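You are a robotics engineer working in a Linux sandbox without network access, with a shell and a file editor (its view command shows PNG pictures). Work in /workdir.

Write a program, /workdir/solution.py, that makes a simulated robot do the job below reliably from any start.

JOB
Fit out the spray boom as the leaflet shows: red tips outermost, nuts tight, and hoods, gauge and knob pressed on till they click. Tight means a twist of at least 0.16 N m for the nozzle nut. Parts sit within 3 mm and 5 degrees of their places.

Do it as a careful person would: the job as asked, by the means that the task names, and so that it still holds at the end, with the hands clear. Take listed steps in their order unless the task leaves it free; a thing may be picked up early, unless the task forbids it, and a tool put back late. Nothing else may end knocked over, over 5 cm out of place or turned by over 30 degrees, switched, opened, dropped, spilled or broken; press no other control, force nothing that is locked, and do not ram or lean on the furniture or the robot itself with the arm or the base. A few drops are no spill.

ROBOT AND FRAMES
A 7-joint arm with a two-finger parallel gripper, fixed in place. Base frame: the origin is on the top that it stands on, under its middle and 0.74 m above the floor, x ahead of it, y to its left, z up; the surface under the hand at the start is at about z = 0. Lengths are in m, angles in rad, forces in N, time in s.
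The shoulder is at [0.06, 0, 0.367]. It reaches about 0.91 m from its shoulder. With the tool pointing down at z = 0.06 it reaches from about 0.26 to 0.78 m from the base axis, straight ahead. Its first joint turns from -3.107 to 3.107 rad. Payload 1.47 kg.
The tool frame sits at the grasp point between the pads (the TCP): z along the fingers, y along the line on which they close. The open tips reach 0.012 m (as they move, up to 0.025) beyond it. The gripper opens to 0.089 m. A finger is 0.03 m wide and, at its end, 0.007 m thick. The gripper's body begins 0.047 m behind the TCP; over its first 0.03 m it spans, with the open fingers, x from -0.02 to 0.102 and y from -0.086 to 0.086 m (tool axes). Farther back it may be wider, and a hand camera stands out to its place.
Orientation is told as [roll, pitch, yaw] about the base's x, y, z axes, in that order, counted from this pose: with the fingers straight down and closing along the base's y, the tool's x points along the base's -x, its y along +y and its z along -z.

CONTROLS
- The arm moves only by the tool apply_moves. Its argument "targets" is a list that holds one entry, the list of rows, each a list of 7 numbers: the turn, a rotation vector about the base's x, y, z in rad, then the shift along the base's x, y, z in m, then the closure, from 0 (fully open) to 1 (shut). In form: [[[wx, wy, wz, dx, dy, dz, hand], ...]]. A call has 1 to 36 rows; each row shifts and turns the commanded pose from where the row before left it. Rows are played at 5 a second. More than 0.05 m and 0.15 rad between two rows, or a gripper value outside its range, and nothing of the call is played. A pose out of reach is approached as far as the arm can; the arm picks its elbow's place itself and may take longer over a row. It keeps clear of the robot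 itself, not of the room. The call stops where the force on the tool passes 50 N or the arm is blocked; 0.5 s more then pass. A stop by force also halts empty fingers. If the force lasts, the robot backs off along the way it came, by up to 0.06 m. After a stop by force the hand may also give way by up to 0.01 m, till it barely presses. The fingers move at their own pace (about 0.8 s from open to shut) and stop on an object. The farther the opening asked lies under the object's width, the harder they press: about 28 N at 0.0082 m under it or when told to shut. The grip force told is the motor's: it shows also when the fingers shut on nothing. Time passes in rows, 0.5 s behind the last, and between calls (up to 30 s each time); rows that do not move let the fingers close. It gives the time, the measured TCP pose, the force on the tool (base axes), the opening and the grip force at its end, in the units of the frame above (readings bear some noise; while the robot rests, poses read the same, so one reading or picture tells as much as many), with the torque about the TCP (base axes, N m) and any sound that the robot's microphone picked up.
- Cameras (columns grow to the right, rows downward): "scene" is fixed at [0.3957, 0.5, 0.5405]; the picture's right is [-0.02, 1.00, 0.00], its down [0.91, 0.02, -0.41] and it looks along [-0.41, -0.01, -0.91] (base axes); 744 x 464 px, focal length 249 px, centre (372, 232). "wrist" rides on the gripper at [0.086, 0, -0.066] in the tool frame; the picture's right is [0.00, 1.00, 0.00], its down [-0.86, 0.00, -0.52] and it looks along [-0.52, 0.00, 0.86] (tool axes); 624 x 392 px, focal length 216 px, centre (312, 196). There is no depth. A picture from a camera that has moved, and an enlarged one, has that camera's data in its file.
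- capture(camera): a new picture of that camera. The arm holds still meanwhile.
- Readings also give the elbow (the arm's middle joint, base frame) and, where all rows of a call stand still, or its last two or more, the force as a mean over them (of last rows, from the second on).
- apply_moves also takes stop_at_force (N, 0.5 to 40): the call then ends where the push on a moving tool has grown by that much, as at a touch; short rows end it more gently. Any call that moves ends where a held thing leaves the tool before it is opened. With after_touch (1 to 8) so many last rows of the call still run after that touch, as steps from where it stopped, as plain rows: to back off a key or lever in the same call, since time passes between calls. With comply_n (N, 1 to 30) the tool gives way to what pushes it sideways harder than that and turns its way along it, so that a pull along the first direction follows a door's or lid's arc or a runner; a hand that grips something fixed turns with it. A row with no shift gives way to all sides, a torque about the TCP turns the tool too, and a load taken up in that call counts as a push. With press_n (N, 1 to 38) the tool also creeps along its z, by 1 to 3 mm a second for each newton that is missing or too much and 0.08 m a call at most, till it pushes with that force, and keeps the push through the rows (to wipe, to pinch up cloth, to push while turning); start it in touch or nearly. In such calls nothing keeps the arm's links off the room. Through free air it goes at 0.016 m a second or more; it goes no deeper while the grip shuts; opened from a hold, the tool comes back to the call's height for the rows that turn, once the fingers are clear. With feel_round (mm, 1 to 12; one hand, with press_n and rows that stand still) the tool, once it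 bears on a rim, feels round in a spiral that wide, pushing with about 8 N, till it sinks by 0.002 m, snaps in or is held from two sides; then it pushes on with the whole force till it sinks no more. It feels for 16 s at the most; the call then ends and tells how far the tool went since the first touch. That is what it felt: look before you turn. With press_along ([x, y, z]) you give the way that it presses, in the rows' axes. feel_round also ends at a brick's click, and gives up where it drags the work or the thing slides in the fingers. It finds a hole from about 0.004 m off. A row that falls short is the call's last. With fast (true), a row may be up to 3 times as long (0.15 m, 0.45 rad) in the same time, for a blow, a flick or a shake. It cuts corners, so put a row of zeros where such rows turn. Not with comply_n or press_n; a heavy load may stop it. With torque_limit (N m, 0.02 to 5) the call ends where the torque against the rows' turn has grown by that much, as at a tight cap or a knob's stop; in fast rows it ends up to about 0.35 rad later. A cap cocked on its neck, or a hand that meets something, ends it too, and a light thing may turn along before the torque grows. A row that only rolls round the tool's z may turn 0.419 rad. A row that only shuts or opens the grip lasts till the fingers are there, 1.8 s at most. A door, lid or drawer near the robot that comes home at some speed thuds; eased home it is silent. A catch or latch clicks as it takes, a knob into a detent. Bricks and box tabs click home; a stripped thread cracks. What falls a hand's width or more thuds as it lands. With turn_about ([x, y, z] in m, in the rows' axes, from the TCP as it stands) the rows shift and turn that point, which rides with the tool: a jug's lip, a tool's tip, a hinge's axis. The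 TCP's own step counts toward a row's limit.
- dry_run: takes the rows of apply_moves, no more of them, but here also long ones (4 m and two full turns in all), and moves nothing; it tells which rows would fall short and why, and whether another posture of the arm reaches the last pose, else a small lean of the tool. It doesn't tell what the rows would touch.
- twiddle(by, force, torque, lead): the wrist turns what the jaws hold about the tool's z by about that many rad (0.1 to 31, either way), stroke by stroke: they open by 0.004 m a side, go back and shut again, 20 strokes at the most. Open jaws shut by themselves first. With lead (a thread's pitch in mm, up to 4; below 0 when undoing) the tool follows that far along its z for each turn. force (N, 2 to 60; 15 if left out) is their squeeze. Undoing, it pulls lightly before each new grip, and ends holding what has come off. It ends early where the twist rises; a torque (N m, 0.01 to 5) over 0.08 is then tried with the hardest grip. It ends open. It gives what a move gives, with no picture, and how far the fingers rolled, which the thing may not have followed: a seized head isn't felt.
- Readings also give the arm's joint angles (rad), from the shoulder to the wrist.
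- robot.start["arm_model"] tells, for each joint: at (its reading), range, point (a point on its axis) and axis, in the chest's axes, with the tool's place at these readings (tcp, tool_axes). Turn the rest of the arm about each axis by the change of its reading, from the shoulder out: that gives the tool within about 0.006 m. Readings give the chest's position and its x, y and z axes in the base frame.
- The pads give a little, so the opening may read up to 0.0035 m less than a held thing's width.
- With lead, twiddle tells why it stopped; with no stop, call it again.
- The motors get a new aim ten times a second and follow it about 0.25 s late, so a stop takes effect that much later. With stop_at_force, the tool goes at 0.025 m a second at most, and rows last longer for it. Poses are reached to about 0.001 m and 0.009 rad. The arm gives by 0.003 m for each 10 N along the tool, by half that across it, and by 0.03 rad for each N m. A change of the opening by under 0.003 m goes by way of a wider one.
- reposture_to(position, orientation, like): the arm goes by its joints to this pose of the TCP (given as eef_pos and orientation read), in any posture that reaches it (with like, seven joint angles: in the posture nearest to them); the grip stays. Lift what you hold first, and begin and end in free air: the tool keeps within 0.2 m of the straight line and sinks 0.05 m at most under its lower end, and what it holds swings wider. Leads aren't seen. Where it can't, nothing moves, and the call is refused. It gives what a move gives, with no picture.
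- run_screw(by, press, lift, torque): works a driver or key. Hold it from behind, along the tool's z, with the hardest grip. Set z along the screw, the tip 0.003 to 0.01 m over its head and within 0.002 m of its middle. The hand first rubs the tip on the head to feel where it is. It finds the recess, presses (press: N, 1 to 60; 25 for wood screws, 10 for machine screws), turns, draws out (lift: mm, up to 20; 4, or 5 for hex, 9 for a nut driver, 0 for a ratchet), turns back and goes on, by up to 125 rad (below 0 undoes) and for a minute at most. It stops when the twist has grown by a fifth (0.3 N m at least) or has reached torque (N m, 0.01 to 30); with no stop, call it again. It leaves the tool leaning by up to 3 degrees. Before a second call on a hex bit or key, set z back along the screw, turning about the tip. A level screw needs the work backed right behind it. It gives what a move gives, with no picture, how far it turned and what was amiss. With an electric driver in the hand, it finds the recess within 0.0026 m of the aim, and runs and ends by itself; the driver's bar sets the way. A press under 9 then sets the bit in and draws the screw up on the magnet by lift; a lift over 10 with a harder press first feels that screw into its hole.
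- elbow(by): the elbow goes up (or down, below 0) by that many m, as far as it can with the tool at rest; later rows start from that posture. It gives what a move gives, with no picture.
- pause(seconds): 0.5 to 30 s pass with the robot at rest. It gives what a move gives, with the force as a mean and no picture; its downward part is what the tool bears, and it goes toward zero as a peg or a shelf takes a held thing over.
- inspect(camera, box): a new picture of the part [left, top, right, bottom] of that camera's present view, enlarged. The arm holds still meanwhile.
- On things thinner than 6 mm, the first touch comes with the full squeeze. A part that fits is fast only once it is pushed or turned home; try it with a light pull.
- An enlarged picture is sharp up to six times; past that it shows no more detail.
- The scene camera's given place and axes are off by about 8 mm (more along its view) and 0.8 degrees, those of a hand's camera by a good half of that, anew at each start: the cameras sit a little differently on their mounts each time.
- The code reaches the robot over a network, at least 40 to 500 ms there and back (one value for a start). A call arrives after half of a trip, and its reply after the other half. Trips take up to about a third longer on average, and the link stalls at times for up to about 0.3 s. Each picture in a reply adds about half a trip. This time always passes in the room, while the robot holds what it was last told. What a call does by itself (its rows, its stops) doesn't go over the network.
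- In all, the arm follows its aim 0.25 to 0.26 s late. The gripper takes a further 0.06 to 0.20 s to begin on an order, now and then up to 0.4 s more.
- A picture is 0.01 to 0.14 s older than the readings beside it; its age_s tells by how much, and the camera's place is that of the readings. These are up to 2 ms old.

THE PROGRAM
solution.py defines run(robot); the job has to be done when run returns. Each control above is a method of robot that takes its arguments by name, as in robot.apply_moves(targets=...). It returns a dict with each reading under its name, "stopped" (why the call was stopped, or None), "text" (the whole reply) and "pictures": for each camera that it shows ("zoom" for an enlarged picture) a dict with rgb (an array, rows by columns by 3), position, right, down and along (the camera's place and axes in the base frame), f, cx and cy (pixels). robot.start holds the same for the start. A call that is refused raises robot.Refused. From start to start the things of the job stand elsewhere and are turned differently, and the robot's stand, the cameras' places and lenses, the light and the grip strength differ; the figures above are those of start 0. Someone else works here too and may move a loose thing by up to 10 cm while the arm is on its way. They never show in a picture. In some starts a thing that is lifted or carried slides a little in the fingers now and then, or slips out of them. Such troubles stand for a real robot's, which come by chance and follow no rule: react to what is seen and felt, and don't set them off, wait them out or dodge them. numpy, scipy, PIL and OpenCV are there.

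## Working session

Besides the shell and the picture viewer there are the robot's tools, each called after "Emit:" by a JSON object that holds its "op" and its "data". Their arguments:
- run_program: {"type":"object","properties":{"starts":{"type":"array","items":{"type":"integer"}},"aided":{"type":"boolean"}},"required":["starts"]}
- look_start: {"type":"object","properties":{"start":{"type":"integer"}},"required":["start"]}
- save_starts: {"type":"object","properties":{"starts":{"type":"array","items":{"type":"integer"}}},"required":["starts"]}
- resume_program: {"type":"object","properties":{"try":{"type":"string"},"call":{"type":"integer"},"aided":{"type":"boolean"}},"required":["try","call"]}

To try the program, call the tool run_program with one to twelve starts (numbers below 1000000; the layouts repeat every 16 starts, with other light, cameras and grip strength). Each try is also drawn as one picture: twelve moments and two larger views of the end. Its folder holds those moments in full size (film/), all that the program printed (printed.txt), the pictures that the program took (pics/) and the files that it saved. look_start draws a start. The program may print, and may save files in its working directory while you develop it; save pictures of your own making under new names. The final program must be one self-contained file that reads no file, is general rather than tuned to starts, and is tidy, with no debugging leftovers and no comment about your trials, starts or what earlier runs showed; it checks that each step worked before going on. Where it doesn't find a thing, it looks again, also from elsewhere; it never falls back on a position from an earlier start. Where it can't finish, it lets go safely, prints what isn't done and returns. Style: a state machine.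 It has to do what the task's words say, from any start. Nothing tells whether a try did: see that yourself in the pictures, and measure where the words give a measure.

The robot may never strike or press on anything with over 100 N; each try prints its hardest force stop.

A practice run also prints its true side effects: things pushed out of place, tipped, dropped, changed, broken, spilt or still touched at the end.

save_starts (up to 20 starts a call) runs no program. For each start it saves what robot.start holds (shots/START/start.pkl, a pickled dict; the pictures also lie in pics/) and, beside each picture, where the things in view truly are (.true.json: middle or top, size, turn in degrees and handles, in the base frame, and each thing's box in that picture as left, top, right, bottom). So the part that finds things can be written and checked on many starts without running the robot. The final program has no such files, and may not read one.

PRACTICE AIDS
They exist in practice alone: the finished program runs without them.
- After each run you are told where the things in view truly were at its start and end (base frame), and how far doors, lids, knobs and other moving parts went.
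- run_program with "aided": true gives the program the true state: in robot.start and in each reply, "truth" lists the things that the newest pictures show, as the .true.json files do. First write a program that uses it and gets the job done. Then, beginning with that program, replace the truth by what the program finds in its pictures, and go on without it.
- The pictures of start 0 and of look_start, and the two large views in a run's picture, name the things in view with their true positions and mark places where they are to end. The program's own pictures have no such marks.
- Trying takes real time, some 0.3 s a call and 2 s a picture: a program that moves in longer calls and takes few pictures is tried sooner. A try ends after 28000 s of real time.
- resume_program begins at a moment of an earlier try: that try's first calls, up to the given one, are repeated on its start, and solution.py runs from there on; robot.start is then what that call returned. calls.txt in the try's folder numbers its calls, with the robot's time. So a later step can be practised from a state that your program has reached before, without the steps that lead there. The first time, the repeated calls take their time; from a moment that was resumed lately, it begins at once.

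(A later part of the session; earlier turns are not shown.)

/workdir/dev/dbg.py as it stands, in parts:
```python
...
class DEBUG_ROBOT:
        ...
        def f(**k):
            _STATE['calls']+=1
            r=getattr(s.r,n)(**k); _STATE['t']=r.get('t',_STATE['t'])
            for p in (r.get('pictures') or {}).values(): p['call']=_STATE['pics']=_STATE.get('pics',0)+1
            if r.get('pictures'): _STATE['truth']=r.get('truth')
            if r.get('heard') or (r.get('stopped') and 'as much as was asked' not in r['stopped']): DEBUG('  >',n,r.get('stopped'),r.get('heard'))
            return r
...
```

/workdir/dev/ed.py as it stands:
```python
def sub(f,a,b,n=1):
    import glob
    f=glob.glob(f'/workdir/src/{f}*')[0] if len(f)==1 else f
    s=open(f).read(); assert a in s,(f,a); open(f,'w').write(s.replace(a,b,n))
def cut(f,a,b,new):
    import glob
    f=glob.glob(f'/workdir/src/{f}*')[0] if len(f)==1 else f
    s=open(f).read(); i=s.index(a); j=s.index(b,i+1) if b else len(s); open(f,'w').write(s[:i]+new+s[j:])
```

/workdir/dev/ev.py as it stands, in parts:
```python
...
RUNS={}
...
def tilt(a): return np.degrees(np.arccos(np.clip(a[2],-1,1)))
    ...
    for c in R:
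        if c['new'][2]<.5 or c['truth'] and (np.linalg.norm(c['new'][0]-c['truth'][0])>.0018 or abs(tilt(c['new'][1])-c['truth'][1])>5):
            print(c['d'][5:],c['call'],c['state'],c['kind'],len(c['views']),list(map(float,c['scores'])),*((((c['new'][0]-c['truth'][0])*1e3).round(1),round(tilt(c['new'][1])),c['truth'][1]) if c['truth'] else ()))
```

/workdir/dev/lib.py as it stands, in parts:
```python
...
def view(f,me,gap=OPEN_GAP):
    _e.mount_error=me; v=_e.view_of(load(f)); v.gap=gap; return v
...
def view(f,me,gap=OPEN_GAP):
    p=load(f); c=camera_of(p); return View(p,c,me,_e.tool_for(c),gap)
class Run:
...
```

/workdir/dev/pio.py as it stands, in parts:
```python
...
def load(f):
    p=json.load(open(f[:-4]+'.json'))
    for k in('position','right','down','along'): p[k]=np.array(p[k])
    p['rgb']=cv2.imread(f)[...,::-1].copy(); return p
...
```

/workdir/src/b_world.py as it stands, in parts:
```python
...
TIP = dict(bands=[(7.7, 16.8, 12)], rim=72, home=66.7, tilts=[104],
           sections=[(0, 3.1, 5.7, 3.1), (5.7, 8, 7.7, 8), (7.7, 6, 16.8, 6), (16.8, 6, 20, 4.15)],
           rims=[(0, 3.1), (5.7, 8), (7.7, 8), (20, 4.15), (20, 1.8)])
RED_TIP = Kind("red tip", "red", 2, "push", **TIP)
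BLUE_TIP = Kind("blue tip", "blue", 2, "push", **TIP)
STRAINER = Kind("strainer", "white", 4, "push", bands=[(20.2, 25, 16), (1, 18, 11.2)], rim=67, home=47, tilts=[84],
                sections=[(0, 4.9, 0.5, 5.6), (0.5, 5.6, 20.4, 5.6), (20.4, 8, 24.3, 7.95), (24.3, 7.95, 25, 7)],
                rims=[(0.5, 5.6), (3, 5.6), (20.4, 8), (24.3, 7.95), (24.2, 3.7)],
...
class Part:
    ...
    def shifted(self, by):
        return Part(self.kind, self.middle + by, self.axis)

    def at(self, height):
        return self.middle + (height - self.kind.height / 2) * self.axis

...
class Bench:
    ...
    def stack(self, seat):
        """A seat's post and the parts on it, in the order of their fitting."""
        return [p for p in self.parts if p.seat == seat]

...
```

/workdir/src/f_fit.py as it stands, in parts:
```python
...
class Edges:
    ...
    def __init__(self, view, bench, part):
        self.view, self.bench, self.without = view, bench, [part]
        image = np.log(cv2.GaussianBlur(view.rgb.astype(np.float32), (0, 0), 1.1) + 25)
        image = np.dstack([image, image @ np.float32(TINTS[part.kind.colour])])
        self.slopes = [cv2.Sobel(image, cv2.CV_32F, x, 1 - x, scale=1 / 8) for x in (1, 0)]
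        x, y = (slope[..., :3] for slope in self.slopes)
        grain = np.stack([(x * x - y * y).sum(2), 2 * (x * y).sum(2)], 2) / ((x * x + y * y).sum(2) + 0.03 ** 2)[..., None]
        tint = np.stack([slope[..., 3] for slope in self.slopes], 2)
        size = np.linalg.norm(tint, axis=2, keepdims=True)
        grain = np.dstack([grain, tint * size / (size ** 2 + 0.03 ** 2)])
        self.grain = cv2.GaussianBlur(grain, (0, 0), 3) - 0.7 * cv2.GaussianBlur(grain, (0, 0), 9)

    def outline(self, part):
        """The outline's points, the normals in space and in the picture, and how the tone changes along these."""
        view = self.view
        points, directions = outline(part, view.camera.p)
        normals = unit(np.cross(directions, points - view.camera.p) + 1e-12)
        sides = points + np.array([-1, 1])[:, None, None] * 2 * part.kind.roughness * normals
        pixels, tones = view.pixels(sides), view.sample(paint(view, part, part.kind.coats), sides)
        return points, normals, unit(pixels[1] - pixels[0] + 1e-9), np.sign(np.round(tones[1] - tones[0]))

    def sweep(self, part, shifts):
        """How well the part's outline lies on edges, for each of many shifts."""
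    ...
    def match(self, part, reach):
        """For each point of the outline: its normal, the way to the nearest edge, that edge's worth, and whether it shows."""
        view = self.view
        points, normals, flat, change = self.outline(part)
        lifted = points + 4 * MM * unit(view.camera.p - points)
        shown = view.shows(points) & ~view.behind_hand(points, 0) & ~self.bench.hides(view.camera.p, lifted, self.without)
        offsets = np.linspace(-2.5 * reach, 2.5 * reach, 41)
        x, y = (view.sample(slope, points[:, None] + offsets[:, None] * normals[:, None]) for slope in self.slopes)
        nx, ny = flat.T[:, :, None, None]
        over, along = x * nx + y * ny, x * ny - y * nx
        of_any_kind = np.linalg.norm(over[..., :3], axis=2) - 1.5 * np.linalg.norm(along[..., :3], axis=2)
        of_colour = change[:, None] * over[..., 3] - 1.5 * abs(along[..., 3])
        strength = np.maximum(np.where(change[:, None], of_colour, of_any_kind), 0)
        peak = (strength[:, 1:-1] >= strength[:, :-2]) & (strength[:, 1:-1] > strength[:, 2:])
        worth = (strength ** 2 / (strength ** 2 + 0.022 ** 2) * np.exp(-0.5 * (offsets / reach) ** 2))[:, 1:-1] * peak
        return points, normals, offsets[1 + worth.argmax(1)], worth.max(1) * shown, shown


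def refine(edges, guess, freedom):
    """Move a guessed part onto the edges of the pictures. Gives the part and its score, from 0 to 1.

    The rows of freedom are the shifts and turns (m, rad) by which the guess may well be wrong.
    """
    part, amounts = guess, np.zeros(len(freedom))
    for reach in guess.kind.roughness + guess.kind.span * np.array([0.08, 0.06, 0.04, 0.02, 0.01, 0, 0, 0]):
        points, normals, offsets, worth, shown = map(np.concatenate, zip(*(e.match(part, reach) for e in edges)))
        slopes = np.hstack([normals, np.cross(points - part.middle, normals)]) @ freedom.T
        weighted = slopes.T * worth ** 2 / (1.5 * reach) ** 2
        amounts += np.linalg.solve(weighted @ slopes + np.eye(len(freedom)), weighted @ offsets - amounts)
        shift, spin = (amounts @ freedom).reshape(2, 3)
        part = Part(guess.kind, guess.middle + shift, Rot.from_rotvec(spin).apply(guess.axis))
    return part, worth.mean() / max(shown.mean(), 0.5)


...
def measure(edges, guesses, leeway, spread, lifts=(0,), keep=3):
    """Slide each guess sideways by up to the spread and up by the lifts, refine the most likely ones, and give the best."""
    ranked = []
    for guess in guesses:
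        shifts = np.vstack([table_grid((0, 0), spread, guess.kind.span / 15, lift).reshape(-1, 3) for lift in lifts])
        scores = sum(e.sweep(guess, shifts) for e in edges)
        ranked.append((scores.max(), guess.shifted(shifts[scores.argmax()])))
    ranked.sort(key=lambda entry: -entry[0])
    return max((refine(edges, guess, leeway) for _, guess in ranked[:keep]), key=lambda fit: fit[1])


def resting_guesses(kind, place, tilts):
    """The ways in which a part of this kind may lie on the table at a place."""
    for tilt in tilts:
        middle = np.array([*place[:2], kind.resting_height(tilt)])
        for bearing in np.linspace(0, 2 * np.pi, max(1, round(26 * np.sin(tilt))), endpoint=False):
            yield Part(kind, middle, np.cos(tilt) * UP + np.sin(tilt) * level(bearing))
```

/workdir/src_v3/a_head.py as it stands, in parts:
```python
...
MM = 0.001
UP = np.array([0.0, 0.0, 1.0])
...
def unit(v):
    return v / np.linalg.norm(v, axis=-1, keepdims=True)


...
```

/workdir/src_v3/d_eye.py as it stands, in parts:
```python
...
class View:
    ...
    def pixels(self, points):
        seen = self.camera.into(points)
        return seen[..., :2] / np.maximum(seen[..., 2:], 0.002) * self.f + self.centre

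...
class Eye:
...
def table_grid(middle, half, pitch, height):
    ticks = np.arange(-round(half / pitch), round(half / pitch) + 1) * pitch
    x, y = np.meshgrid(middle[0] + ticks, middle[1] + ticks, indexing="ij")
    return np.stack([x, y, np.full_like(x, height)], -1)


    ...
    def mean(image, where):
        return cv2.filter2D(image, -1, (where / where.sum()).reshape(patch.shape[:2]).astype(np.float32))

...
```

```bash
cd /workdir/dev; python - <<'E'
from ed import *
cut('f','        over, along = x * nx','        peak =','''        over, along = x * nx + y * ny, x * ny - y * nx
        steepness = np.linalg.norm(over, axis=2) + 1e-9
        right_way = np.clip(3 * change[:, None] * (over @ self.tint) / steepness, 0, 1) + (change[:, None] == 0)
        strength = right_way * np.maximum(steepness - 1.5 * np.linalg.norm(along, axis=2), 0)
''')
cut('f','        image = np.dstack([image','        size =','''        self.tint = np.float32(TINTS[part.kind.colour])
        self.slopes = x, y = [cv2.Sobel(image, cv2.CV_32F, n, 1 - n, scale=1 / 8) for n in (1, 0)]
        grain = np.stack([(x * x - y * y).sum(2), 2 * (x * y).sum(2)], 2) / ((x * x + y * y).sum(2) + 0.03 ** 2)[..., None]
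        tint = np.stack([x @ self.tint, y @ self.tint], 2)
''')
sub('f','''        return points, normals, unit(pixels[1] - pixels[0] + 1e-9), np.sign(np.round(tones[1] - tones[0]))
''','''        flat, change = unit(pixels[1] - pixels[0] + 1e-9), np.sign(np.round(tones[1] - tones[0]))
        white_on_white = (tones.min(0) > 0.5) & (part.kind.colour == "white")
        return [values[~white_on_white] for values in (points, normals, flat, change)]
''')
cut('b','                sections=[(0, 4.9','NUT =','''                sections=[(0, 4.9, 0.5, 5.6), (0.5, 5.6, 20.4, 5.6), (20.4, 8.25, 24.3, 8.25), (24.3, 8.25, 25, 7)],
                rims=[(0.5, 5.6), (3, 5.6), (20.4, 8.25), (24.3, 8.25), (24.2, 3.6)],
                coats={(0.3, 5.6, 3, 5.6): 1, (3, 5.6, 20.4, 5.6): 0, (20.4, 8.2, 24.5, 8.2): 1, (24.2, 3.6, 24.2, 3.6): -1})
''')
cut('b','           sections=[(0, 3.1','RED_TIP =','''           sections=[(0, 3, 5.5, 3.2), (5.5, 8, 7.5, 8), (7.5, 6, 16.8, 6), (16.8, 6, 20, 4.15)],
           rims=[(0, 3), (5.5, 8), (7.5, 8), (20, 4.15), (20, 1.8)])
''')
E
cd ..;export OMP_NUM_THREADS=1 OPENBLAS_NUM_THREADS=1;  python dev/rims.py "state=='examine' and old[2]>.58 and tilt(old[1])<4" 150 | grep -E "^STR|^RED|^NUT|^\{"; python dev/rims.py "state in('examine','approach') and old[2]>.58 and tilt(old[1])>70 and truth and np.linalg.norm(old[0]-truth[0])<.0012 and kind in('STRAINER','RED_TIP')" 50 | tail -1;  python dev/rims.py "state=='check' and kind=='STRAINER'" 30
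```

```text
NUT ('rim', 0.5, 13.8) 1 n 29 worth 0.80 dh,dr [0.16 0.04]
NUT ('rim', 19.8, 13.8) 0 n 21 worth 0.74 dh,dr [0.23 0.14]
NUT ('rim', 19.8, 13.8) 1 n 99 worth 0.82 dh,dr [0.01 0.06]
NUT ('rim', 20.3, 6.2) 0 n 54 worth 0.84 dh,dr [ 0.   -0.05]
NUT ('side', 1) 1 n 26 worth 0.76 dh,dr [-0.    0.08]
RED_TIP ('rim', 20.0, 1.8) 0 n 48 worth 0.92 dh,dr [0.07 0.02]
RED_TIP ('rim', 20.0, 4.2) 0 n 39 worth 0.84 dh,dr [0.05 0.07]
RED_TIP ('rim', 20.0, 4.2) 1 n 9 worth 0.81 dh,dr [-0.04  0.04]
RED_TIP ('rim', 5.5, 8.0) 1 n 25 worth 0.78 dh,dr [-0.41 -0.07]
RED_TIP ('rim', 7.5, 8.0) 0 n 14 worth 0.49 dh,dr [-0.05  0.08]
RED_TIP ('rim', 7.5, 8.0) 1 n 64 worth 0.85 dh,dr [-0.27 -0.01]
RED_TIP ('side', 2) 0 n 12 worth 0.86 dh,dr [0.   0.06]
STRAINER ('rim', 0.5, 5.6) 0 n 4 worth 0.80 dh,dr [0.15 0.07]
STRAINER ('rim', 0.5, 5.6) 1 n 10 worth 0.67 dh,dr [0.39 0.05]
STRAINER ('rim', 20.4, 8.2) 1 n 21 worth 0.88 dh,dr [0.21 0.04]
STRAINER ('rim', 24.2, 3.6) 1 n 48 worth 0.80 dh,dr [-0.22  0.01]
STRAINER ('rim', 24.3, 8.2) 1 n 67 worth 0.89 dh,dr [-0.07  0.07]
STRAINER ('rim', 3.0, 5.6) 0 n 6 worth 0.69 dh,dr [0.03 0.06]
STRAINER ('rim', 3.0, 5.6) 1 n 9 worth 0.43 dh,dr [0.13 0.01]
STRAINER ('side', 1) 0 n 15 worth 0.67 dh,dr [0.   0.05]
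STRAINER ('side', 2) 1 n 4 worth 0.88 dh,dr [0.   0.07]
{'STRAINER': array([0.67, 0.73, 0.8 ]), 'RED_TIP': array([0.74, 0.78, 0.83]), 'BLUE_TIP': array([0.78, 0.79, 0.83]), 'NUT': array([0.66, 0.69, 0.83]), 'HOOD': array([0.79, 0.83, 0.87]), 'GAUGE': array([0.77, 0.84, 0.87]), 'KNOB': array([0.69, 0.69, 0.72])}
{'RED_TIP': array([0.62, 0.64, 0.69]), 'STRAINER': array([0.58, 0.59, 0.78])}
STRAINER ('rim', 20.4, 8.2) 1 n 20 worth 0.93 dh,dr [0.23 0.04]
STRAINER ('rim', 24.2, 3.6) 1 n 24 worth 0.82 dh,dr [-0.22 -0.06]
STRAINER ('rim', 24.3, 8.2) 1 n 26 worth 0.89 dh,dr [-0.13  0.08]
{'STRAINER': array([0.62, 0.81, 0.89])}
```

```bash
cd /workdir/dev; python - <<'E'
from ed import *
sub('b','rims=[(0.5, 5.6), (3, 5.6), (20.4, 8.25), (24.3, 8.25), (24.2, 3.6)]','rims=[(0.5, 5.6), (3, 5.6), (20.4, 8.25), (24.3, 8.25), (24.05, 3.6)]')
sub('b','(24.2, 3.6, 24.2, 3.6): -1','(24, 3.6, 24, 3.6): -1')
cut('b','           sections=[(0, 3,','RED_TIP =','''           sections=[(0, 3, 5.4, 3.2), (5.4, 8, 7.4, 8), (7.4, 6, 16.8, 6), (16.8, 6, 20, 4.15)],
           rims=[(0, 3), (5.4, 8), (7.4, 8), (20, 4.15), (20, 1.8)])
''')
E
cd ..; export OMP_NUM_THREADS=1 OPENBLAS_NUM_THREADS=1; time timeout 560 python dev/ev.py "state in ('examine','examine_seat','survey') and ('025' in d or call%3==0 or old[2]<.6)"
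```

```text
examine      STRAINER n= 91 t=1.3 | old score [0.49 0.53 0.58] err [ 0.8  4.5 11.4] | new score [0.52 0.64 0.79] err [0.7 0.9 2.3]
examine      RED_TIP  n= 21 t=0.7 | old score [0.63 0.65 0.8 ] err [0.4 0.7 0.9] | new score [0.63 0.65 0.83] err [0.4 0.7 0.8]
examine      NUT      n= 63 t=0.2 | old score [0.66 0.74 0.86] err [0.7 0.8 1.2] | new score [0.62 0.75 0.81] err [0.7 0.8 1.1]
examine      HOOD     n= 48 t=0.2 | old score [0.71 0.8  0.87] err [0.5 0.8 0.9] | new score [0.7  0.79 0.87] err [0.5 0.8 0.9]
examine      GAUGE    n= 15 t=0.4 | old score [0.49 0.85 0.87] err [0.5 0.6 0.6] | new score [0.7  0.83 0.86] err [0.5 0.8 1.1]
survey       SPINDLE  n= 14 t=0.1 | old score [0.56 0.58 0.64] err [0. 0. 0.] | new score [0.56 0.59 0.64] err [0. 0. 0.]
examine      BLUE_TIP n= 28 t=1.0 | old score [0.55 0.63 0.77] err [0.4 0.8 1.3] | new score [0.62 0.64 0.79] err [0.5 0.7 1.2]
examine      KNOB     n= 21 t=1.5 | old score [0.13 0.66 0.72] err [0.7 1.5 1.6] | new score [0.12 0.63 0.71] err [1.  1.5 1.6]
survey       SPIGOT   n= 52 t=0.1 | old score [0.64 0.75 0.8 ] err [0. 0. 0.] | new score [0.64 0.75 0.8 ] err [0. 0. 0.]
survey       SOCKET   n= 13 t=0.1 | old score [0.71 0.73 0.77] err [0. 0. 0.] | new score [0.71 0.73 0.77] err [0. 0. 0.]
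examine_seat RED_TIP  n=  3 t=1.0 | old score [0.84 0.85 0.86] err [0.5 0.9 0.9] | new score [0.55 0.55 0.58] err [3.8 6.3 7. ]
examine_seat STRAINER n= 11 t=0.6 | old score [0.   0.   0.53] err [ 1.9  7.9 14.1] | new score [0.   0.01 0.87] err [0.8 1.3 1.9]
examine_seat GAUGE    n=  1 t=1.1 | old score [0.15 0.15 0.15] err [0. 0. 0.] | new score [0.21 0.21 0.21] err [0. 0. 0.]
examine_seat KNOB     n=  5 t=0.7 | old score [0.   0.   0.34] err [0. 0. 0.] | new score [0.   0.   0.24] err [0. 0. 0.]
examine_seat BLUE_TIP n=  1 t=1.0 | old score [0. 0. 0.] err [0. 0. 0.] | new score [0. 0. 0.] err [0. 0. 0.]
examine_seat NUT      n=  1 t=0.9 | old score [0. 0. 0.] err [0. 0. 0.] | new score [0. 0. 0.] err [0. 0. 0.]
examine_seat HOOD     n=  2 t=0.4 | old score [0.9  0.9  0.91] err [0.6 0.8 0.8] | new score [0.33 0.39 0.62] err [3.3 5.2 5.7]
017_start103 318 examine_seat RED_TIP 2 [0.55, 0.57] [0.7 0.6 6.9] 0 0
017_start97 324 examine_seat RED_TIP 2 [0.58, 0.61] [-0.1  0.   3.8] 1 0
025_start128 241 examine_seat STRAINER 2 [0.0, 0.0]
025_start128 1636 examine_seat GAUGE 2 [0.21, 0.23]
025_start130 132 examine_seat STRAINER 2 [0.19, 0.53] [0.2 1.8 0.6] 14 23
025_start130 504 examine_seat BLUE_TIP 2 [0.0, 0.0]
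025_start131 787 examine_seat KNOB 2 [0.19, 0.29]
025_start131 841 examine_seat KNOB 2 [0.06, 0.24]
025_start131 854 examine KNOB 2 [0.12, 0.01, 0.04, 0.0, 0.09, 0.29]
025_start134 425 examine_seat RED_TIP 2 [0.62, 0.62] [ 0.3 -0.1  3.3] 1 0
025_start134 630 examine_seat NUT 2 [0.0, 0.0]
025_start134 1073 examine_seat KNOB 2 [0.0, 0.0]
025_start135 644 examine_seat HOOD 2 [0.33, 0.32] [-1.1 -1.7  5.3] 0 0
025_start135 779 examine_seat KNOB 2 [0.0, 0.0]
025_start140 132 examine_seat STRAINER 2 [0.01, 0.0]
025_start140 199 examine_seat STRAINER 2 [0.01, 0.01]
025_start140 209 examine STRAINER 2 [0.05, 0.09, 0.75] [-0.2 -0.1 -2.3] 0 0
real	2m10.173s
user	4m5.764s
sys	0m2.692s
```

```bash
cd /workdir/dev; python - <<'E'
from ed import *
cut('f','    for guess in guesses:\n        shifts','    ranked.sort','''    for guess, layers in product(guesses, np.array_split(lifts, 1 + int(np.ptp(lifts) / 0.011))):
        guess = guess.shifted(layers.mean() * UP)
        shifts = np.vstack([table_grid((0, 0), spread, guess.kind.span / 15, z).reshape(-1, 3) for z in layers - layers.mean()])
        scores = sum(e.sweep(guess, shifts) for e in edges)
        ranked.append((scores.max(), guess.shifted(shifts[scores.argmax()])))
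''')
sub('f','def resting_guesses','''def fit_in_hand(edges, held):
    """Measure a held part, which can slide and turn only in the plane of the pads. Small slides are the likelier."""
    axes = edges.view.tool.R
    leeway = np.diag([2 * MM, 0.5 * MM, 2 * MM, 0.01, 0.04, 0.01]) @ np.kron(np.eye(2), axes.T)
    fits = [refine([edges], held.shifted(axes @ [x, 0, z] * MM), leeway) for x in (0, -3, 3) for z in (0, -3, 3)]
    return max(fits, key=lambda fit: fit[1] - 15 * np.linalg.norm(fit[0].at(0) - held.at(0)))


def resting_guesses''')
E
cd ..; export OMP_NUM_THREADS=1 OPENBLAS_NUM_THREADS=1; time timeout 560 python dev/ev.py "state in ('examine_seat','check','inspect','approach')"; timeout 300 python dev/ev.py "state=='held' and guess is not None and truth is not None"
```

```text
approach     STRAINER n=128 t=0.1 | old score [0.   0.46 0.63] err [0.7 1.9 9.6] | new score [0.   0.7  0.81] err [ 0.7  1.7 10.1]
check        STRAINER n= 84 t=0.2 | old score [0.52 0.59 0.74] err [1.7 4.3 9.5] | new score [0.87 0.89 0.91] err [0.9 1.5 4. ]
approach     RED_TIP  n= 42 t=0.1 | old score [0.   0.72 0.83] err [0.4 0.7 1. ] | new score [0.   0.75 0.85] err [0.5 0.8 1. ]
check        RED_TIP  n= 33 t=0.1 | old score [0.75 0.78 0.83] err [0.5 1.1 1.4] | new score [0.78 0.81 0.84] err [0.6 1.2 1.7]
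approach     BLUE_TIP n= 45 t=0.1 | old score [0.65 0.7  0.83] err [0.5 0.8 1.3] | new score [0.66 0.71 0.85] err [0.5 0.8 1.2]
check        BLUE_TIP n= 35 t=0.1 | old score [0.76 0.82 0.84] err [0.6 1.  1.4] | new score [0.73 0.81 0.85] err [0.7 1.9 2.2]
approach     NUT      n= 89 t=0.1 | old score [0.65 0.69 0.83] err [0.7 0.9 1.2] | new score [0.61 0.66 0.82] err [0.7 0.9 1.4]
check        NUT      n= 63 t=0.1 | old score [0.75 0.82 0.85] err [1.1 2.2 6.1] | new score [0.71 0.79 0.83] err [1.2 1.9 2.7]
approach     HOOD     n= 74 t=0.1 | old score [0.   0.84 0.86] err [0.5 0.7 2.2] | new score [0.   0.83 0.86] err [0.5 0.7 0.8]
check        HOOD     n= 59 t=0.1 | old score [0.74 0.84 0.89] err [0.6 0.9 1.6] | new score [0.63 0.81 0.86] err [0.7 1.1 1.4]
approach     GAUGE    n= 24 t=0.1 | old score [0.57 0.83 0.88] err [0.6 0.8 0.9] | new score [0.54 0.82 0.88] err [0.6 0.8 0.9]
check        GAUGE    n= 18 t=0.1 | old score [0.06 0.85 0.89] err [0.8 1.  1.4] | new score [0.24 0.75 0.82] err [1.  1.9 2.8]
approach     KNOB     n= 29 t=0.1 | old score [0.15 0.7  0.73] err [0.7 1.4 1.8] | new score [0.13 0.67 0.71] err [0.8 1.3 1.8]
check        KNOB     n= 18 t=0.1 | old score [0.38 0.68 0.71] err [0.6 1.2 1.4] | new score [0.04 0.63 0.67] err [1.5 2.3 2.8]
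inspect      HOOD     n= 48 t=0.1 | old score [0.83 0.84 0.86] err [0.4 0.8 1. ] | new score [0.81 0.83 0.86] err [0.7 1.1 1.6]
inspect      GAUGE    n= 12 t=0.1 | old score [0.87 0.87 0.89] err [0.3 0.7 0.9] | new score [0.76 0.82 0.86] err [1.5 3.2 4.5]
inspect      KNOB     n= 12 t=0.1 | old score [0.65 0.67 0.69] err [0.5 0.6 0.7] | new score [0.63 0.64 0.65] err [1.1 2.8 3.4]
examine_seat RED_TIP  n=  6 t=0.3 | old score [0.84 0.84 0.85] err [0.5 0.9 0.9] | new score [0.86 0.86 0.86] err [0.4 1.  1.2]
examine_seat BLUE_TIP n=  2 t=0.9 | old score [0.   0.09 0.44] err [0.8 0.8 0.8] | new score [0.   0.09 0.44] err [0.6 0.6 0.6]
examine_seat STRAINER n= 22 t=0.7 | old score [0.   0.05 0.82] err [ 1.2  3.2 14.1] | new score [0.   0.38 0.88] err [0.7 0.9 1. ]
examine_seat GAUGE    n=  1 t=1.7 | old score [0.15 0.15 0.15] err [0. 0. 0.] | new score [0.26 0.26 0.26] err [0. 0. 0.]
examine_seat KNOB     n=  5 t=1.1 | old score [0.   0.   0.34] err [0. 0. 0.] | new score [0.  0.  0.3] err [0. 0. 0.]
examine_seat NUT      n=  1 t=1.5 | old score [0. 0. 0.] err [0. 0. 0.] | new score [0. 0. 0.] err [0. 0. 0.]
examine_seat HOOD     n=  2 t=0.3 | old score [0.9  0.9  0.91] err [0.6 0.8 0.8] | new score [0.89 0.89 0.9 ] err [0.6 0.8 0.8]
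017_start101 550 check NUT 1 [0.81] [-0.7 -0.2 -1.8] 0 0
017_start101 786 inspect GAUGE 1 [0.82] [1.2 0.7 2.5] 0 0
017_start103 484 check NUT 1 [0.84] [ 0.9 -1.4  0.9] 0 0
017_start104 252 check STRAINER 1 [0.89] [ 1.8 -0.1  1.5] 0 0
017_start104 297 approach STRAINER 1 [0.67] [-0.4  0.5 -1.5] 8 0
017_start105 155 check STRAINER 1 [0.91] [ 1.4 -0.2  1.2] 0 0
017_start107 468 check NUT 1 [0.84] [1.  0.9 1.9] 0 0
017_start110 497 check NUT 1 [0.83] [ 0.9 -0.6  2.5] 0 0
017_start110 734 approach KNOB 1 [0.72] [-1.2  1.  -1. ] 0 5
017_start110 753 check KNOB 1 [0.7] [ 1.3 -0.6  2.4] 0 0
017_start110 768 inspect GAUGE 1 [0.76] [2.1 1.5 3.6] 1 0
017_start96 456 check NUT 1 [0.82] [-0.1  1.1  1.7] 0 0
017_start96 699 check GAUGE 1 [0.74] [1.1 1.5 2.2] 1 0
018_start118 662 approach HOOD 1 [0.0]
018_start118 826 inspect KNOB 1 [0.65] [0.3 1.6 3. ] 0 0
018_start120 491 check NUT 1 [0.85] [0.  1.  1.7] 0 0
018_start121 151 check STRAINER 1 [0.88] [1.1 0.5 1.6] 0 0
018_start121 372 check BLUE_TIP 1 [0.84] [1.3 0.7 1.3] 0 0
018_start121 462 check NUT 1 [0.86] [-0.7  0.3 -1.7] 0 0
018_start122 263 approach RED_TIP 1 [0.0]
025_start128 215 approach STRAINER 1 [0.21] [1.9 0.  3.1] 63 84
025_start128 241 examine_seat STRAINER 2 [0.0, 0.0]
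025_start128 395 approach STRAINER 1 [0.0]
025_start128 831 check BLUE_TIP 1 [0.81] [1.  0.8 1.4] 0 0
025_start128 945 approach NUT 1 [0.66] [-0.8 -1.  -0.5] 0 180
025_start128 1007 approach NUT 1 [0.64] [ 0.1  0.5 -0.5] 0 180
025_start128 1070 approach NUT 1 [0.67] [ 0.2 -0.2 -0.5] 0 180
025_start128 1195 approach NUT 1 [0.65] [ 0.1  0.1 -0.5] 0 180
025_start128 1318 approach NUT 1 [0.61] [ 0.   0.6 -0.5] 0 180
025_start128 1381 approach NUT 1 [0.61] [ 0.7  0.4 -0.5] 0 180
025_start128 1444 approach NUT 1 [0.62] [ 0.3  0.2 -0.5] 0 180
025_start128 1630 check GAUGE 1 [0.24]
025_start128 1636 examine_seat GAUGE 2 [0.22, 0.26]
025_start130 150 approach STRAINER 1 [0.75] [ 0.6 -1.2  1.3] 19 19
025_start130 178 approach STRAINER 1 [0.0]
025_start130 236 check STRAINER 1 [0.89] [-1.2  0.2  3.8] 0 0
025_start130 504 examine_seat BLUE_TIP 2 [0.0, 0.0]
025_start130 561 check BLUE_TIP 1 [0.77] [-0.5  0.7  1.8] 0 0
025_start130 672 check NUT 1 [0.83] [ 0.   0.8 -1.7] 0 0
025_start130 694 approach NUT 1 [0.67] [-0.7  0.1 -0.5] 0 180
025_start130 795 approach NUT 1 [0.68] [-0.5  0.3 -0.5] 0 180
025_start130 921 approach NUT 1 [0.66] [-0.  -0.4 -0.5] 0 180
025_start130 983 approach NUT 1 [0.67] [ 0.  -0.5 -0.5] 0 180
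025_start130 1045 approach NUT 1 [0.69] [-0.6 -0.2 -0.5] 0 180
025_start131 147 approach STRAINER 1 [0.62] [ 0.7 -1.7  1.2] 86 84
025_start131 172 check STRAINER 1 [0.91] [-0.8 -0.2  2.6] 0 0
025_start131 526 check NUT 1 [0.84] [1.2 0.5 1.2] 0 0
025_start131 787 examine_seat KNOB 2 [0.23, 0.42]
025_start131 792 approach KNOB 1 [0.13]
025_start131 816 approach KNOB 1 [0.48]
025_start131 835 check KNOB 1 [0.04]
025_start131 841 examine_seat KNOB 2 [0.17, 0.3]
025_start134 198 approach STRAINER 1 [0.84] [-0.7  1.7  0.4] 84 84
025_start134 222 check STRAINER 1 [0.92] [-0.9  0.1  1.8] 0 0
025_start134 568 check BLUE_TIP 1 [0.87] [ 1.1 -1.2  1. ] 0 0
025_start134 630 examine_seat NUT 2 [0.0, 0.0]
025_start134 686 approach NUT 1 [0.63] [ 0.5  0.  -0.5] 0 180
025_start134 817 check NUT 1 [0.81] [-1.   0.1 -2.1] 0 0
025_start134 1073 examine_seat KNOB 2 [0.0, 0.0]
025_start135 168 check STRAINER 1 [0.9] [-1.1  0.3  3.6] 0 0
025_start135 779 examine_seat KNOB 2 [0.0, 0.0]
025_start140 132 examine_seat STRAINER 2 [0.26, 0.35]
025_start140 199 examine_seat STRAINER 2 [0.01, 0.01]
025_start140 214 approach STRAINER 1 [0.49] [ 6.7 -0.4  6.7] 17 0
025_start140 240 approach STRAINER 1 [0.79] [-1.5 -0.1 -1. ] 5 0
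025_start140 266 approach STRAINER 1 [0.5] [3.3 2.6 2.6] 18 0
025_start140 279 approach STRAINER 1 [0.62] [-2.  -1.5 -4.5] 1 0
025_start140 292 approach STRAINER 1 [0.77] [-1.6 -0.1 -0.9] 6 0
025_start140 305 approach STRAINER 1 [0.43] [ 3.1 -1.1  0.5] 22 0
025_start140 318 approach STRAINER 1 [0.78] [-1.6  0.1 -0.8] 6 0
025_start140 372 approach STRAINER 1 [0.23] [ 8.1 -4.3 -4.2] 37 0
025_start140 385 approach STRAINER 1 [0.72] [2.5 1.6 6. ] 2 0
025_start140 723 check BLUE_TIP 1 [0.85] [ 0.9 -1.2  1.6] 0 0
025_start140 806 check NUT 1 [0.85] [ 1.2 -0.4  1.5] 0 0
025_start140 942 check GAUGE 1 [0.84] [-1.1 -0.5  1.5] 1 0
held         STRAINER n= 90 t=0.3 | old score [0.42 0.58 0.66] err [0.8 2.4 7.2] | new score [0.22 0.57 0.65] err [0.6 1.3 6.5]
held         RED_TIP  n= 33 t=0.3 | old score [0.58 0.69 0.78] err [0.6 1.2 3.3] | new score [0.68 0.7  0.79] err [1.1 1.8 3.7]
held         BLUE_TIP n= 37 t=0.3 | old score [0.58 0.71 0.78] err [0.8 1.1 5. ] | new score [0.41 0.71 0.78] err [0.8 1.5 8.1]
held         NUT      n= 77 t=0.3 | old score [0.5  0.58 0.66] err [1.2 2.3 3.8] | new score [0.46 0.5  0.58] err [1.3 2.6 4.7]
held         HOOD     n= 55 t=0.4 | old score [0.81 0.84 0.88] err [0.6 0.9 1.1] | new score [0.75 0.81 0.85] err [0.7 1.1 1.6]
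held         GAUGE    n= 11 t=0.4 | old score [0.72 0.73 0.75] err [0.6 0.9 1. ] | new score [0.72 0.74 0.75] err [0.6 0.8 0.8]
held         KNOB     n=  6 t=0.4 | old score [0.62 0.64 0.69] err [1.6 1.9 2.1] | new score [0.57 0.58 0.64] err [1.1 1.9 1.9]
017_start101 583 held NUT 1 [0.69] [-1.3  0.4 -2.2] 2 0
017_start103 477 held NUT 1 [0.61] [ 0.7 -1.7  2. ] 4 0
017_start110 744 held KNOB 1 [0.61] [-1.3  0.7 -1.2] 3 6
017_start96 287 held RED_TIP 1 [0.69] [-1.3 -0.1 -1.3] 0 1
017_start98 148 held STRAINER 1 [0.62] [-0.9 -0.2 -1.9] 1 0
017_start98 244 held RED_TIP 1 [0.77] [-2.1  0.8 -2.9] 2 0
017_start98 409 held NUT 1 [0.55] [-1.6 -0.8 -1.2] 1 0
018_start120 205 held STRAINER 1 [0.41] [ 1.1 -0.3  0.4] 3 7
018_start120 484 held NUT 1 [0.61] [-0.6 -2.7 -3.5] 2 0
018_start120 529 held NUT 1 [0.56] [-0.4 -2.3 -2. ] 1 0
018_start121 144 held STRAINER 1 [0.65] [1.1 0.1 1.7] 1 1
025_start128 227 held STRAINER 1 [0.22] [-2.6 -4.7  3.6] 0 22
025_start128 727 held BLUE_TIP 1 [0.41] [ 3.8  7.1 -0.5] 1 3
025_start128 796 held BLUE_TIP 1 [0.76] [-2.4  0.  -0.5] 1 2
025_start128 954 held NUT 1 [0.5] [-1.5 -1.6 -1.6] 1 180
025_start128 1017 held NUT 1 [0.49] [-0.4 -1.7 -1.1] 0 180
025_start128 1079 held NUT 1 [0.5] [-1.9 -0.7 -1.6] 1 180
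025_start128 1141 held NUT 1 [0.47] [ 0.1 -1.  -1.5] 0 180
025_start128 1204 held NUT 1 [0.48] [-1.3 -2.6 -2.6] 3 180
025_start128 1265 held NUT 1 [0.52] [-1.3  0.3 -1.5] 1 180
025_start128 1328 held NUT 1 [0.48] [ 0.1 -1.2 -1.8] 1 180
025_start128 1391 held NUT 1 [0.5] [-1.1  0.3 -1.2] 2 180
025_start128 1456 held NUT 1 [0.53] [-0.7  0.2  0.5] 0 180
025_start130 554 held BLUE_TIP 1 [0.68] [-0.1 -1.4 -1.1] 11 13
025_start130 805 held NUT 1 [0.46] [-1.  -0.2 -0.7] 1 180
025_start130 867 held NUT 1 [0.51] [-1.4  1.4 -1.2] 1 180
025_start130 929 held NUT 1 [0.5] [-1.1 -0.9 -0.8] 3 180
025_start130 991 held NUT 1 [0.52] [-1.   1.7 -1.1] 2 180
025_start130 1054 held NUT 1 [0.56] [-0.7 -1.1 -0.4] 2 180
025_start131 165 held STRAINER 1 [0.79] [-0.7 -1.   2. ] 2 3
025_start131 371 held RED_TIP 1 [0.73] [-1.4  1.1 -0.6] 1 1
025_start134 209 held STRAINER 1 [0.74] [-0.2  0.5  3.5] 1 2
025_start134 658 held NUT 1 [0.6] [-2.4 -1.4 -3.8] 1 0
025_start134 810 held NUT 1 [0.58] [-2.6  1.8 -2.9] 1 0
025_start140 440 held STRAINER 1 [0.22] [0.5 3.  4.2] 12 22
025_start140 632 held STRAINER 1 [0.42] [ 0.5 -0.6  0.8] 0 5
025_start140 984 held KNOB 1 [0.72] [-0.6  0.2 -1.8] 1 5
real	0m59.545s
user	1m46.824s
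sys	0m6.786s
```

```bash
cd /workdir; export OMP_NUM_THREADS=1 OPENBLAS_NUM_THREADS=1; cat > dev/t44.py <<'E'
from ev import *
R=pickle.load(open('/tmp/ev.pkl','rb')); G=collections.defaultdict(list)
for c in R:
    if abs(c['truth'][1]-tilt(c['guess'][1]))>10: continue
    if c['d'] not in RUNS: RUNS[c['d']]=Run(c['d'])
    T=RUNS[c['d']].pic[c['views'][0]][4]
    d=(c['truth'][0]-c['guess'][0])*1e3; f=(c['new'][0]-c['guess'][0])*1e3
    G[c['kind']].append((np.hypot(*d[:2]),np.hypot(*(d-f)[:2])))
    if np.linalg.norm(d)>1.7 and len(sys.argv)>1: print(c['d'][5:],c['call'],c['kind'],'true',(d@T.R).round(1),'fit',(f@T.R).round(1),'down',(-T.R[2]).round(1))
for k,v in G.items(): print(k,'none',np.percentile(np.array(v)[:,0],[50,90,100]).round(1),'fit',np.percentile(np.array(v)[:,1],[50,90,100]).round(1))
E
python dev/t44.py 1
```

```text
017_start100 240 RED_TIP true [-2.5 -0.4  0.3] fit [-2.9  0.1  0.9] down [-1.  0.  0.]
017_start104 214 STRAINER true [ 2.3  0.6 -0.1] fit [ 1.9 -0.2 -0. ] down [-0.  0.  1.]
017_start110 744 KNOB true [ 1.6  0.1 -0.8] fit [ 0.1 -0.1  0.4] down [-0. -0.  1.]
017_start98 148 STRAINER true [ 0.3 -0.  -2.9] fit [-0.6 -0.1 -1. ] down [-0.  0.  1.]
018_start120 205 STRAINER true [ 3.7 -1.1  0.1] fit [ 4.2 -0.  -0.3] down [0. 0. 1.]
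018_start121 144 STRAINER true [-0.9 -0.3  1.8] fit [ 0.2 -0.   0.1] down [-0.  0.  1.]
018_start121 181 STRAINER true [-1.6 -0.2  1.2] fit [-0.8  0.2  0.4] down [-0. -0.  1.]
025_start128 306 STRAINER true [4.  0.5 0.3] fit [4.3 0.3 0.5] down [-1.  -0.   0.1]
025_start128 727 BLUE_TIP true [-3.4 -0.2  3.1] fit [ 2.9 -0.2 -1.9] down [0.7 0.  0.7]
025_start130 158 STRAINER true [-0.5 -0.   1.6] fit [ 0.3 -0.4  0.3] down [ 0.3 -0.   0.9]
025_start130 285 STRAINER true [-2.3 -0.5 -0.9] fit [-2.5  0.  -1.1] down [ 0. -0.  1.]
025_start131 165 STRAINER true [-2.2 -0.5  2.2] fit [-1.2  0.2  0.3] down [-0.8 -0.   0.6]
025_start131 293 STRAINER true [-4.3  0.4 -0.2] fit [-4.   0.3 -0.2] down [-0.  0.  1.]
025_start134 209 STRAINER true [-2.3  0.4 -0. ] fit [ 0.5 -0.1 -2.1] down [-0.8 -0.   0.6]
025_start140 440 STRAINER true [0.9 2.3 0.2] fit [-3.8  0.3 -0.5] down [0.8 0.  0.6]
STRAINER none [0.6 1.2 4.3] fit [0.5 0.9 3. ]
RED_TIP none [0.5 0.7 1.3] fit [0.6 1.4 2.3]
BLUE_TIP none [0.6 1.  4.6] fit [0.5 1.3 8.1]
NUT none [0.5 0.8 1. ] fit [0.9 1.6 3.2]
HOOD none [0.5 0.8 1.5] fit [0.5 0.8 1.4]
GAUGE none [0.6 0.8 1.1] fit [0.6 0.8 0.8]
KNOB none [0.6 1.4 1.6] fit [0.7 1.1 1.5]
```

```bash
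cd /workdir/dev; python - <<'E'
from ed import *
cut('f','def fit_in_hand','def resting_guesses','''def fit_in_hand(edges, held):
    """Measure a held part, which can slide and turn only in the plane of the pads. Small slides are the likelier."""
    axes = edges.view.tool.R
    leeway = np.diag([1.2 * MM, 0.5 * MM, 1.2 * MM, 0.01, 0.04, 0.01]) @ np.kron(np.eye(2), axes.T)
    over_picture = unit(np.cross(axes[:, 1], held.middle - edges.view.camera.p))
    fits = [refine([edges], held.shifted(slide * MM * over_picture), leeway) for slide in (0, -2, 2, -4, 4)]
    return max(fits, key=lambda fit: fit[1] - 15 * np.linalg.norm(fit[0].at(0) - held.at(0)))


''')
sub('f','(1.5 * reach) ** 2','(5 * reach) ** 2')
sub('ev.py' if 0 else '/workdir/dev/ev.py',"        if c['new'][2]<.5 or","        if len(sys.argv)>2: break\n        if c['new'][2]<.5 or")
E
cd ..; export OMP_NUM_THREADS=1 OPENBLAS_NUM_THREADS=1; timeout 300 python dev/ev.py "state=='held' and guess is not None and truth is not None" q | cut -c1-30,85-; python dev/t44.py 1;  timeout 560 python dev/ev.py "state in ('check','inspect')" q | cut -c1-30,85-; timeout 560 python dev/ev.py "state in ('examine','examine_seat') and ('025' in d or call%5==0 or old[2]<.6)"| grep -v '^examine_seat'
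```

```text
held         STRAINER n= 90 t=ew score [0.17 0.53 0.62] err [0.7 1.9 5.6]
held         RED_TIP  n= 33 t=ew score [0.57 0.65 0.74] err [0.5 0.8 2.1]
held         BLUE_TIP n= 37 t=ew score [0.32 0.65 0.74] err [0.6 0.9 4.6]
held         NUT      n= 77 t=ew score [0.39 0.45 0.55] err [0.6 1.  1.6]
held         HOOD     n= 55 t=ew score [0.68 0.8  0.84] err [0.6 0.9 1.4]
held         GAUGE    n= 11 t=ew score [0.71 0.71 0.73] err [0.6 0.9 0.9]
held         KNOB     n=  6 t=ew score [0.54 0.56 0.61] err [0.7 1.4 1.8]
017_start100 240 RED_TIP true [-2.5 -0.4  0.3] fit [-1.   0.1 -1. ] down [-1.  0.  0.]
017_start104 214 STRAINER true [ 2.3  0.6 -0.1] fit [ 1.3 -0.2  0.8] down [-0.  0.  1.]
017_start110 744 KNOB true [ 1.6  0.1 -0.8] fit [-0. -0.  0.] down [-0. -0.  1.]
017_start98 148 STRAINER true [ 0.3 -0.  -2.9] fit [-0.8 -0.1 -0.9] down [-0.  0.  1.]
018_start120 205 STRAINER true [ 3.7 -1.1  0.1] fit [2.9 0.  2.5] down [0. 0. 1.]
018_start121 144 STRAINER true [-0.9 -0.3  1.8] fit [ 0.1 -0.   0.2] down [-0.  0.  1.]
018_start121 181 STRAINER true [-1.6 -0.2  1.2] fit [-0.3  0.1 -0.1] down [-0. -0.  1.]
025_start128 306 STRAINER true [4.  0.5 0.3] fit [2.5 0.2 2.7] down [-1.  -0.   0.1]
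025_start128 727 BLUE_TIP true [-3.4 -0.2  3.1] fit [ 0.3 -0.   0.3] down [0.7 0.  0.7]
025_start130 158 STRAINER true [-0.5 -0.   1.6] fit [ 0.3 -0.2  0.3] down [ 0.3 -0.   0.9]
025_start130 285 STRAINER true [-2.3 -0.5 -0.9] fit [-2.  -0.  -1.5] down [ 0. -0.  1.]
025_start131 165 STRAINER true [-2.2 -0.5  2.2] fit [-0.6  0.  -0.4] down [-0.8 -0.   0.6]
025_start131 293 STRAINER true [-4.3  0.4 -0.2] fit [-2.5  0.2 -2. ] down [-0.  0.  1.]
025_start134 209 STRAINER true [-2.3  0.4 -0. ] fit [-0.5  0.  -0.4] down [-0.8 -0.   0.6]
025_start140 440 STRAINER true [0.9 2.3 0.2] fit [-2.8  0.  -2.7] down [0.8 0.  0.6]
STRAINER none [0.6 1.2 4.3] fit [0.6 1.1 2.3]
RED_TIP none [0.5 0.7 1.3] fit [0.4 0.8 1.4]
BLUE_TIP none [0.6 1.  4.6] fit [0.5 0.9 4.6]
NUT none [0.5 0.8 1. ] fit [0.5 0.8 1.1]
HOOD none [0.5 0.8 1.5] fit [0.4 0.8 1.4]
GAUGE none [0.6 0.8 1.1] fit [0.5 0.9 0.9]
KNOB none [0.6 1.4 1.6] fit [0.5 1.3 1.6]
check        STRAINER n= 84 t=ew score [0.63 0.81 0.89] err [0.9 1.5 3.4]
check        RED_TIP  n= 33 t=ew score [0.69 0.78 0.82] err [0.8 1.3 2. ]
check        BLUE_TIP n= 35 t=ew score [0.66 0.76 0.83] err [0.8 2.1 2.4]
check        NUT      n= 63 t=ew score [0.71 0.78 0.82] err [1.4 2.2 3.2]
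check        HOOD     n= 59 t=ew score [0.51 0.69 0.79] err [0.9 1.5 2.9]
check        GAUGE    n= 18 t=ew score [0.23 0.46 0.74] err [1.2 3.2 3.8]
check        KNOB     n= 18 t=ew score [0.04 0.61 0.66] err [0.8 2.2 2.6]
inspect      HOOD     n= 48 t=ew score [0.47 0.66 0.79] err [1.  1.5 2.4]
inspect      GAUGE    n= 12 t=ew score [0.64 0.74 0.83] err [1.6 4.  5.6]
inspect      KNOB     n= 12 t=ew score [0.62 0.63 0.65] err [1.  2.8 3.5]
examine      STRAINER n= 84 t=2.8 | old score [0.49 0.53 0.58] err [ 1.   4.5 11.4] | new score [0.45 0.62 0.78] err [0.7 0.9 2.3]
examine      NUT      n= 53 t=0.2 | old score [0.66 0.74 0.86] err [0.7 0.8 1.2] | new score [0.62 0.75 0.81] err [0.7 0.9 1.1]
examine      RED_TIP  n= 20 t=0.8 | old score [0.63 0.65 0.79] err [0.4 0.6 0.9] | new score [0.61 0.65 0.81] err [0.4 0.7 0.8]
examine      BLUE_TIP n= 28 t=1.4 | old score [0.55 0.63 0.79] err [0.4 0.8 1.3] | new score [0.61 0.62 0.81] err [0.5 0.8 1.2]
examine      HOOD     n= 46 t=0.2 | old score [0.71 0.8  0.86] err [0.5 0.8 1. ] | new score [0.7  0.79 0.86] err [0.5 0.8 1. ]
examine      GAUGE    n= 14 t=1.5 | old score [0.49 0.84 0.88] err [0.5 0.6 0.6] | new score [0.6  0.74 0.86] err [0.5 1.  1.2]
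examine      KNOB     n= 19 t=2.1 | old score [0.13 0.66 0.72] err [0.7 1.1 1.4] | new score [0.1  0.66 0.71] err [0.7 1.1 1.1]
025_start128 241 examine_seat STRAINER 2 [0.0, 0.0]
025_start128 435 examine STRAINER 2 [0.25, 0.49, 0.33, 0.25, 0.22, 0.26] [ 0.  -0.6  0.4] 84 84
025_start128 1636 examine_seat GAUGE 2 [0.21, 0.26]
025_start130 504 examine_seat BLUE_TIP 2 [0.0, 0.0]
025_start131 787 examine_seat KNOB 2 [0.22, 0.41]
025_start131 841 examine_seat KNOB 2 [0.12, 0.31]
025_start131 854 examine KNOB 2 [0.1, 0.0, 0.17, 0.0, 0.05, 0.2]
025_start134 630 examine_seat NUT 2 [0.0, 0.0]
025_start134 1073 examine_seat KNOB 2 [0.0, 0.0]
025_start135 134 examine STRAINER 2 [0.19, 0.45, 0.37, 0.23, 0.16, 0.18] [0.2 0.2 0.4] 84 84
025_start135 779 examine_seat KNOB 2 [0.0, 0.0]
025_start140 132 examine_seat STRAINER 2 [0.26, 0.2]
025_start140 199 examine_seat STRAINER 2 [0.01, 0.01]
025_start140 209 examine STRAINER 2 [0.04, 0.22, 0.78] [-0.1 -0.   2.3] 1 0
```

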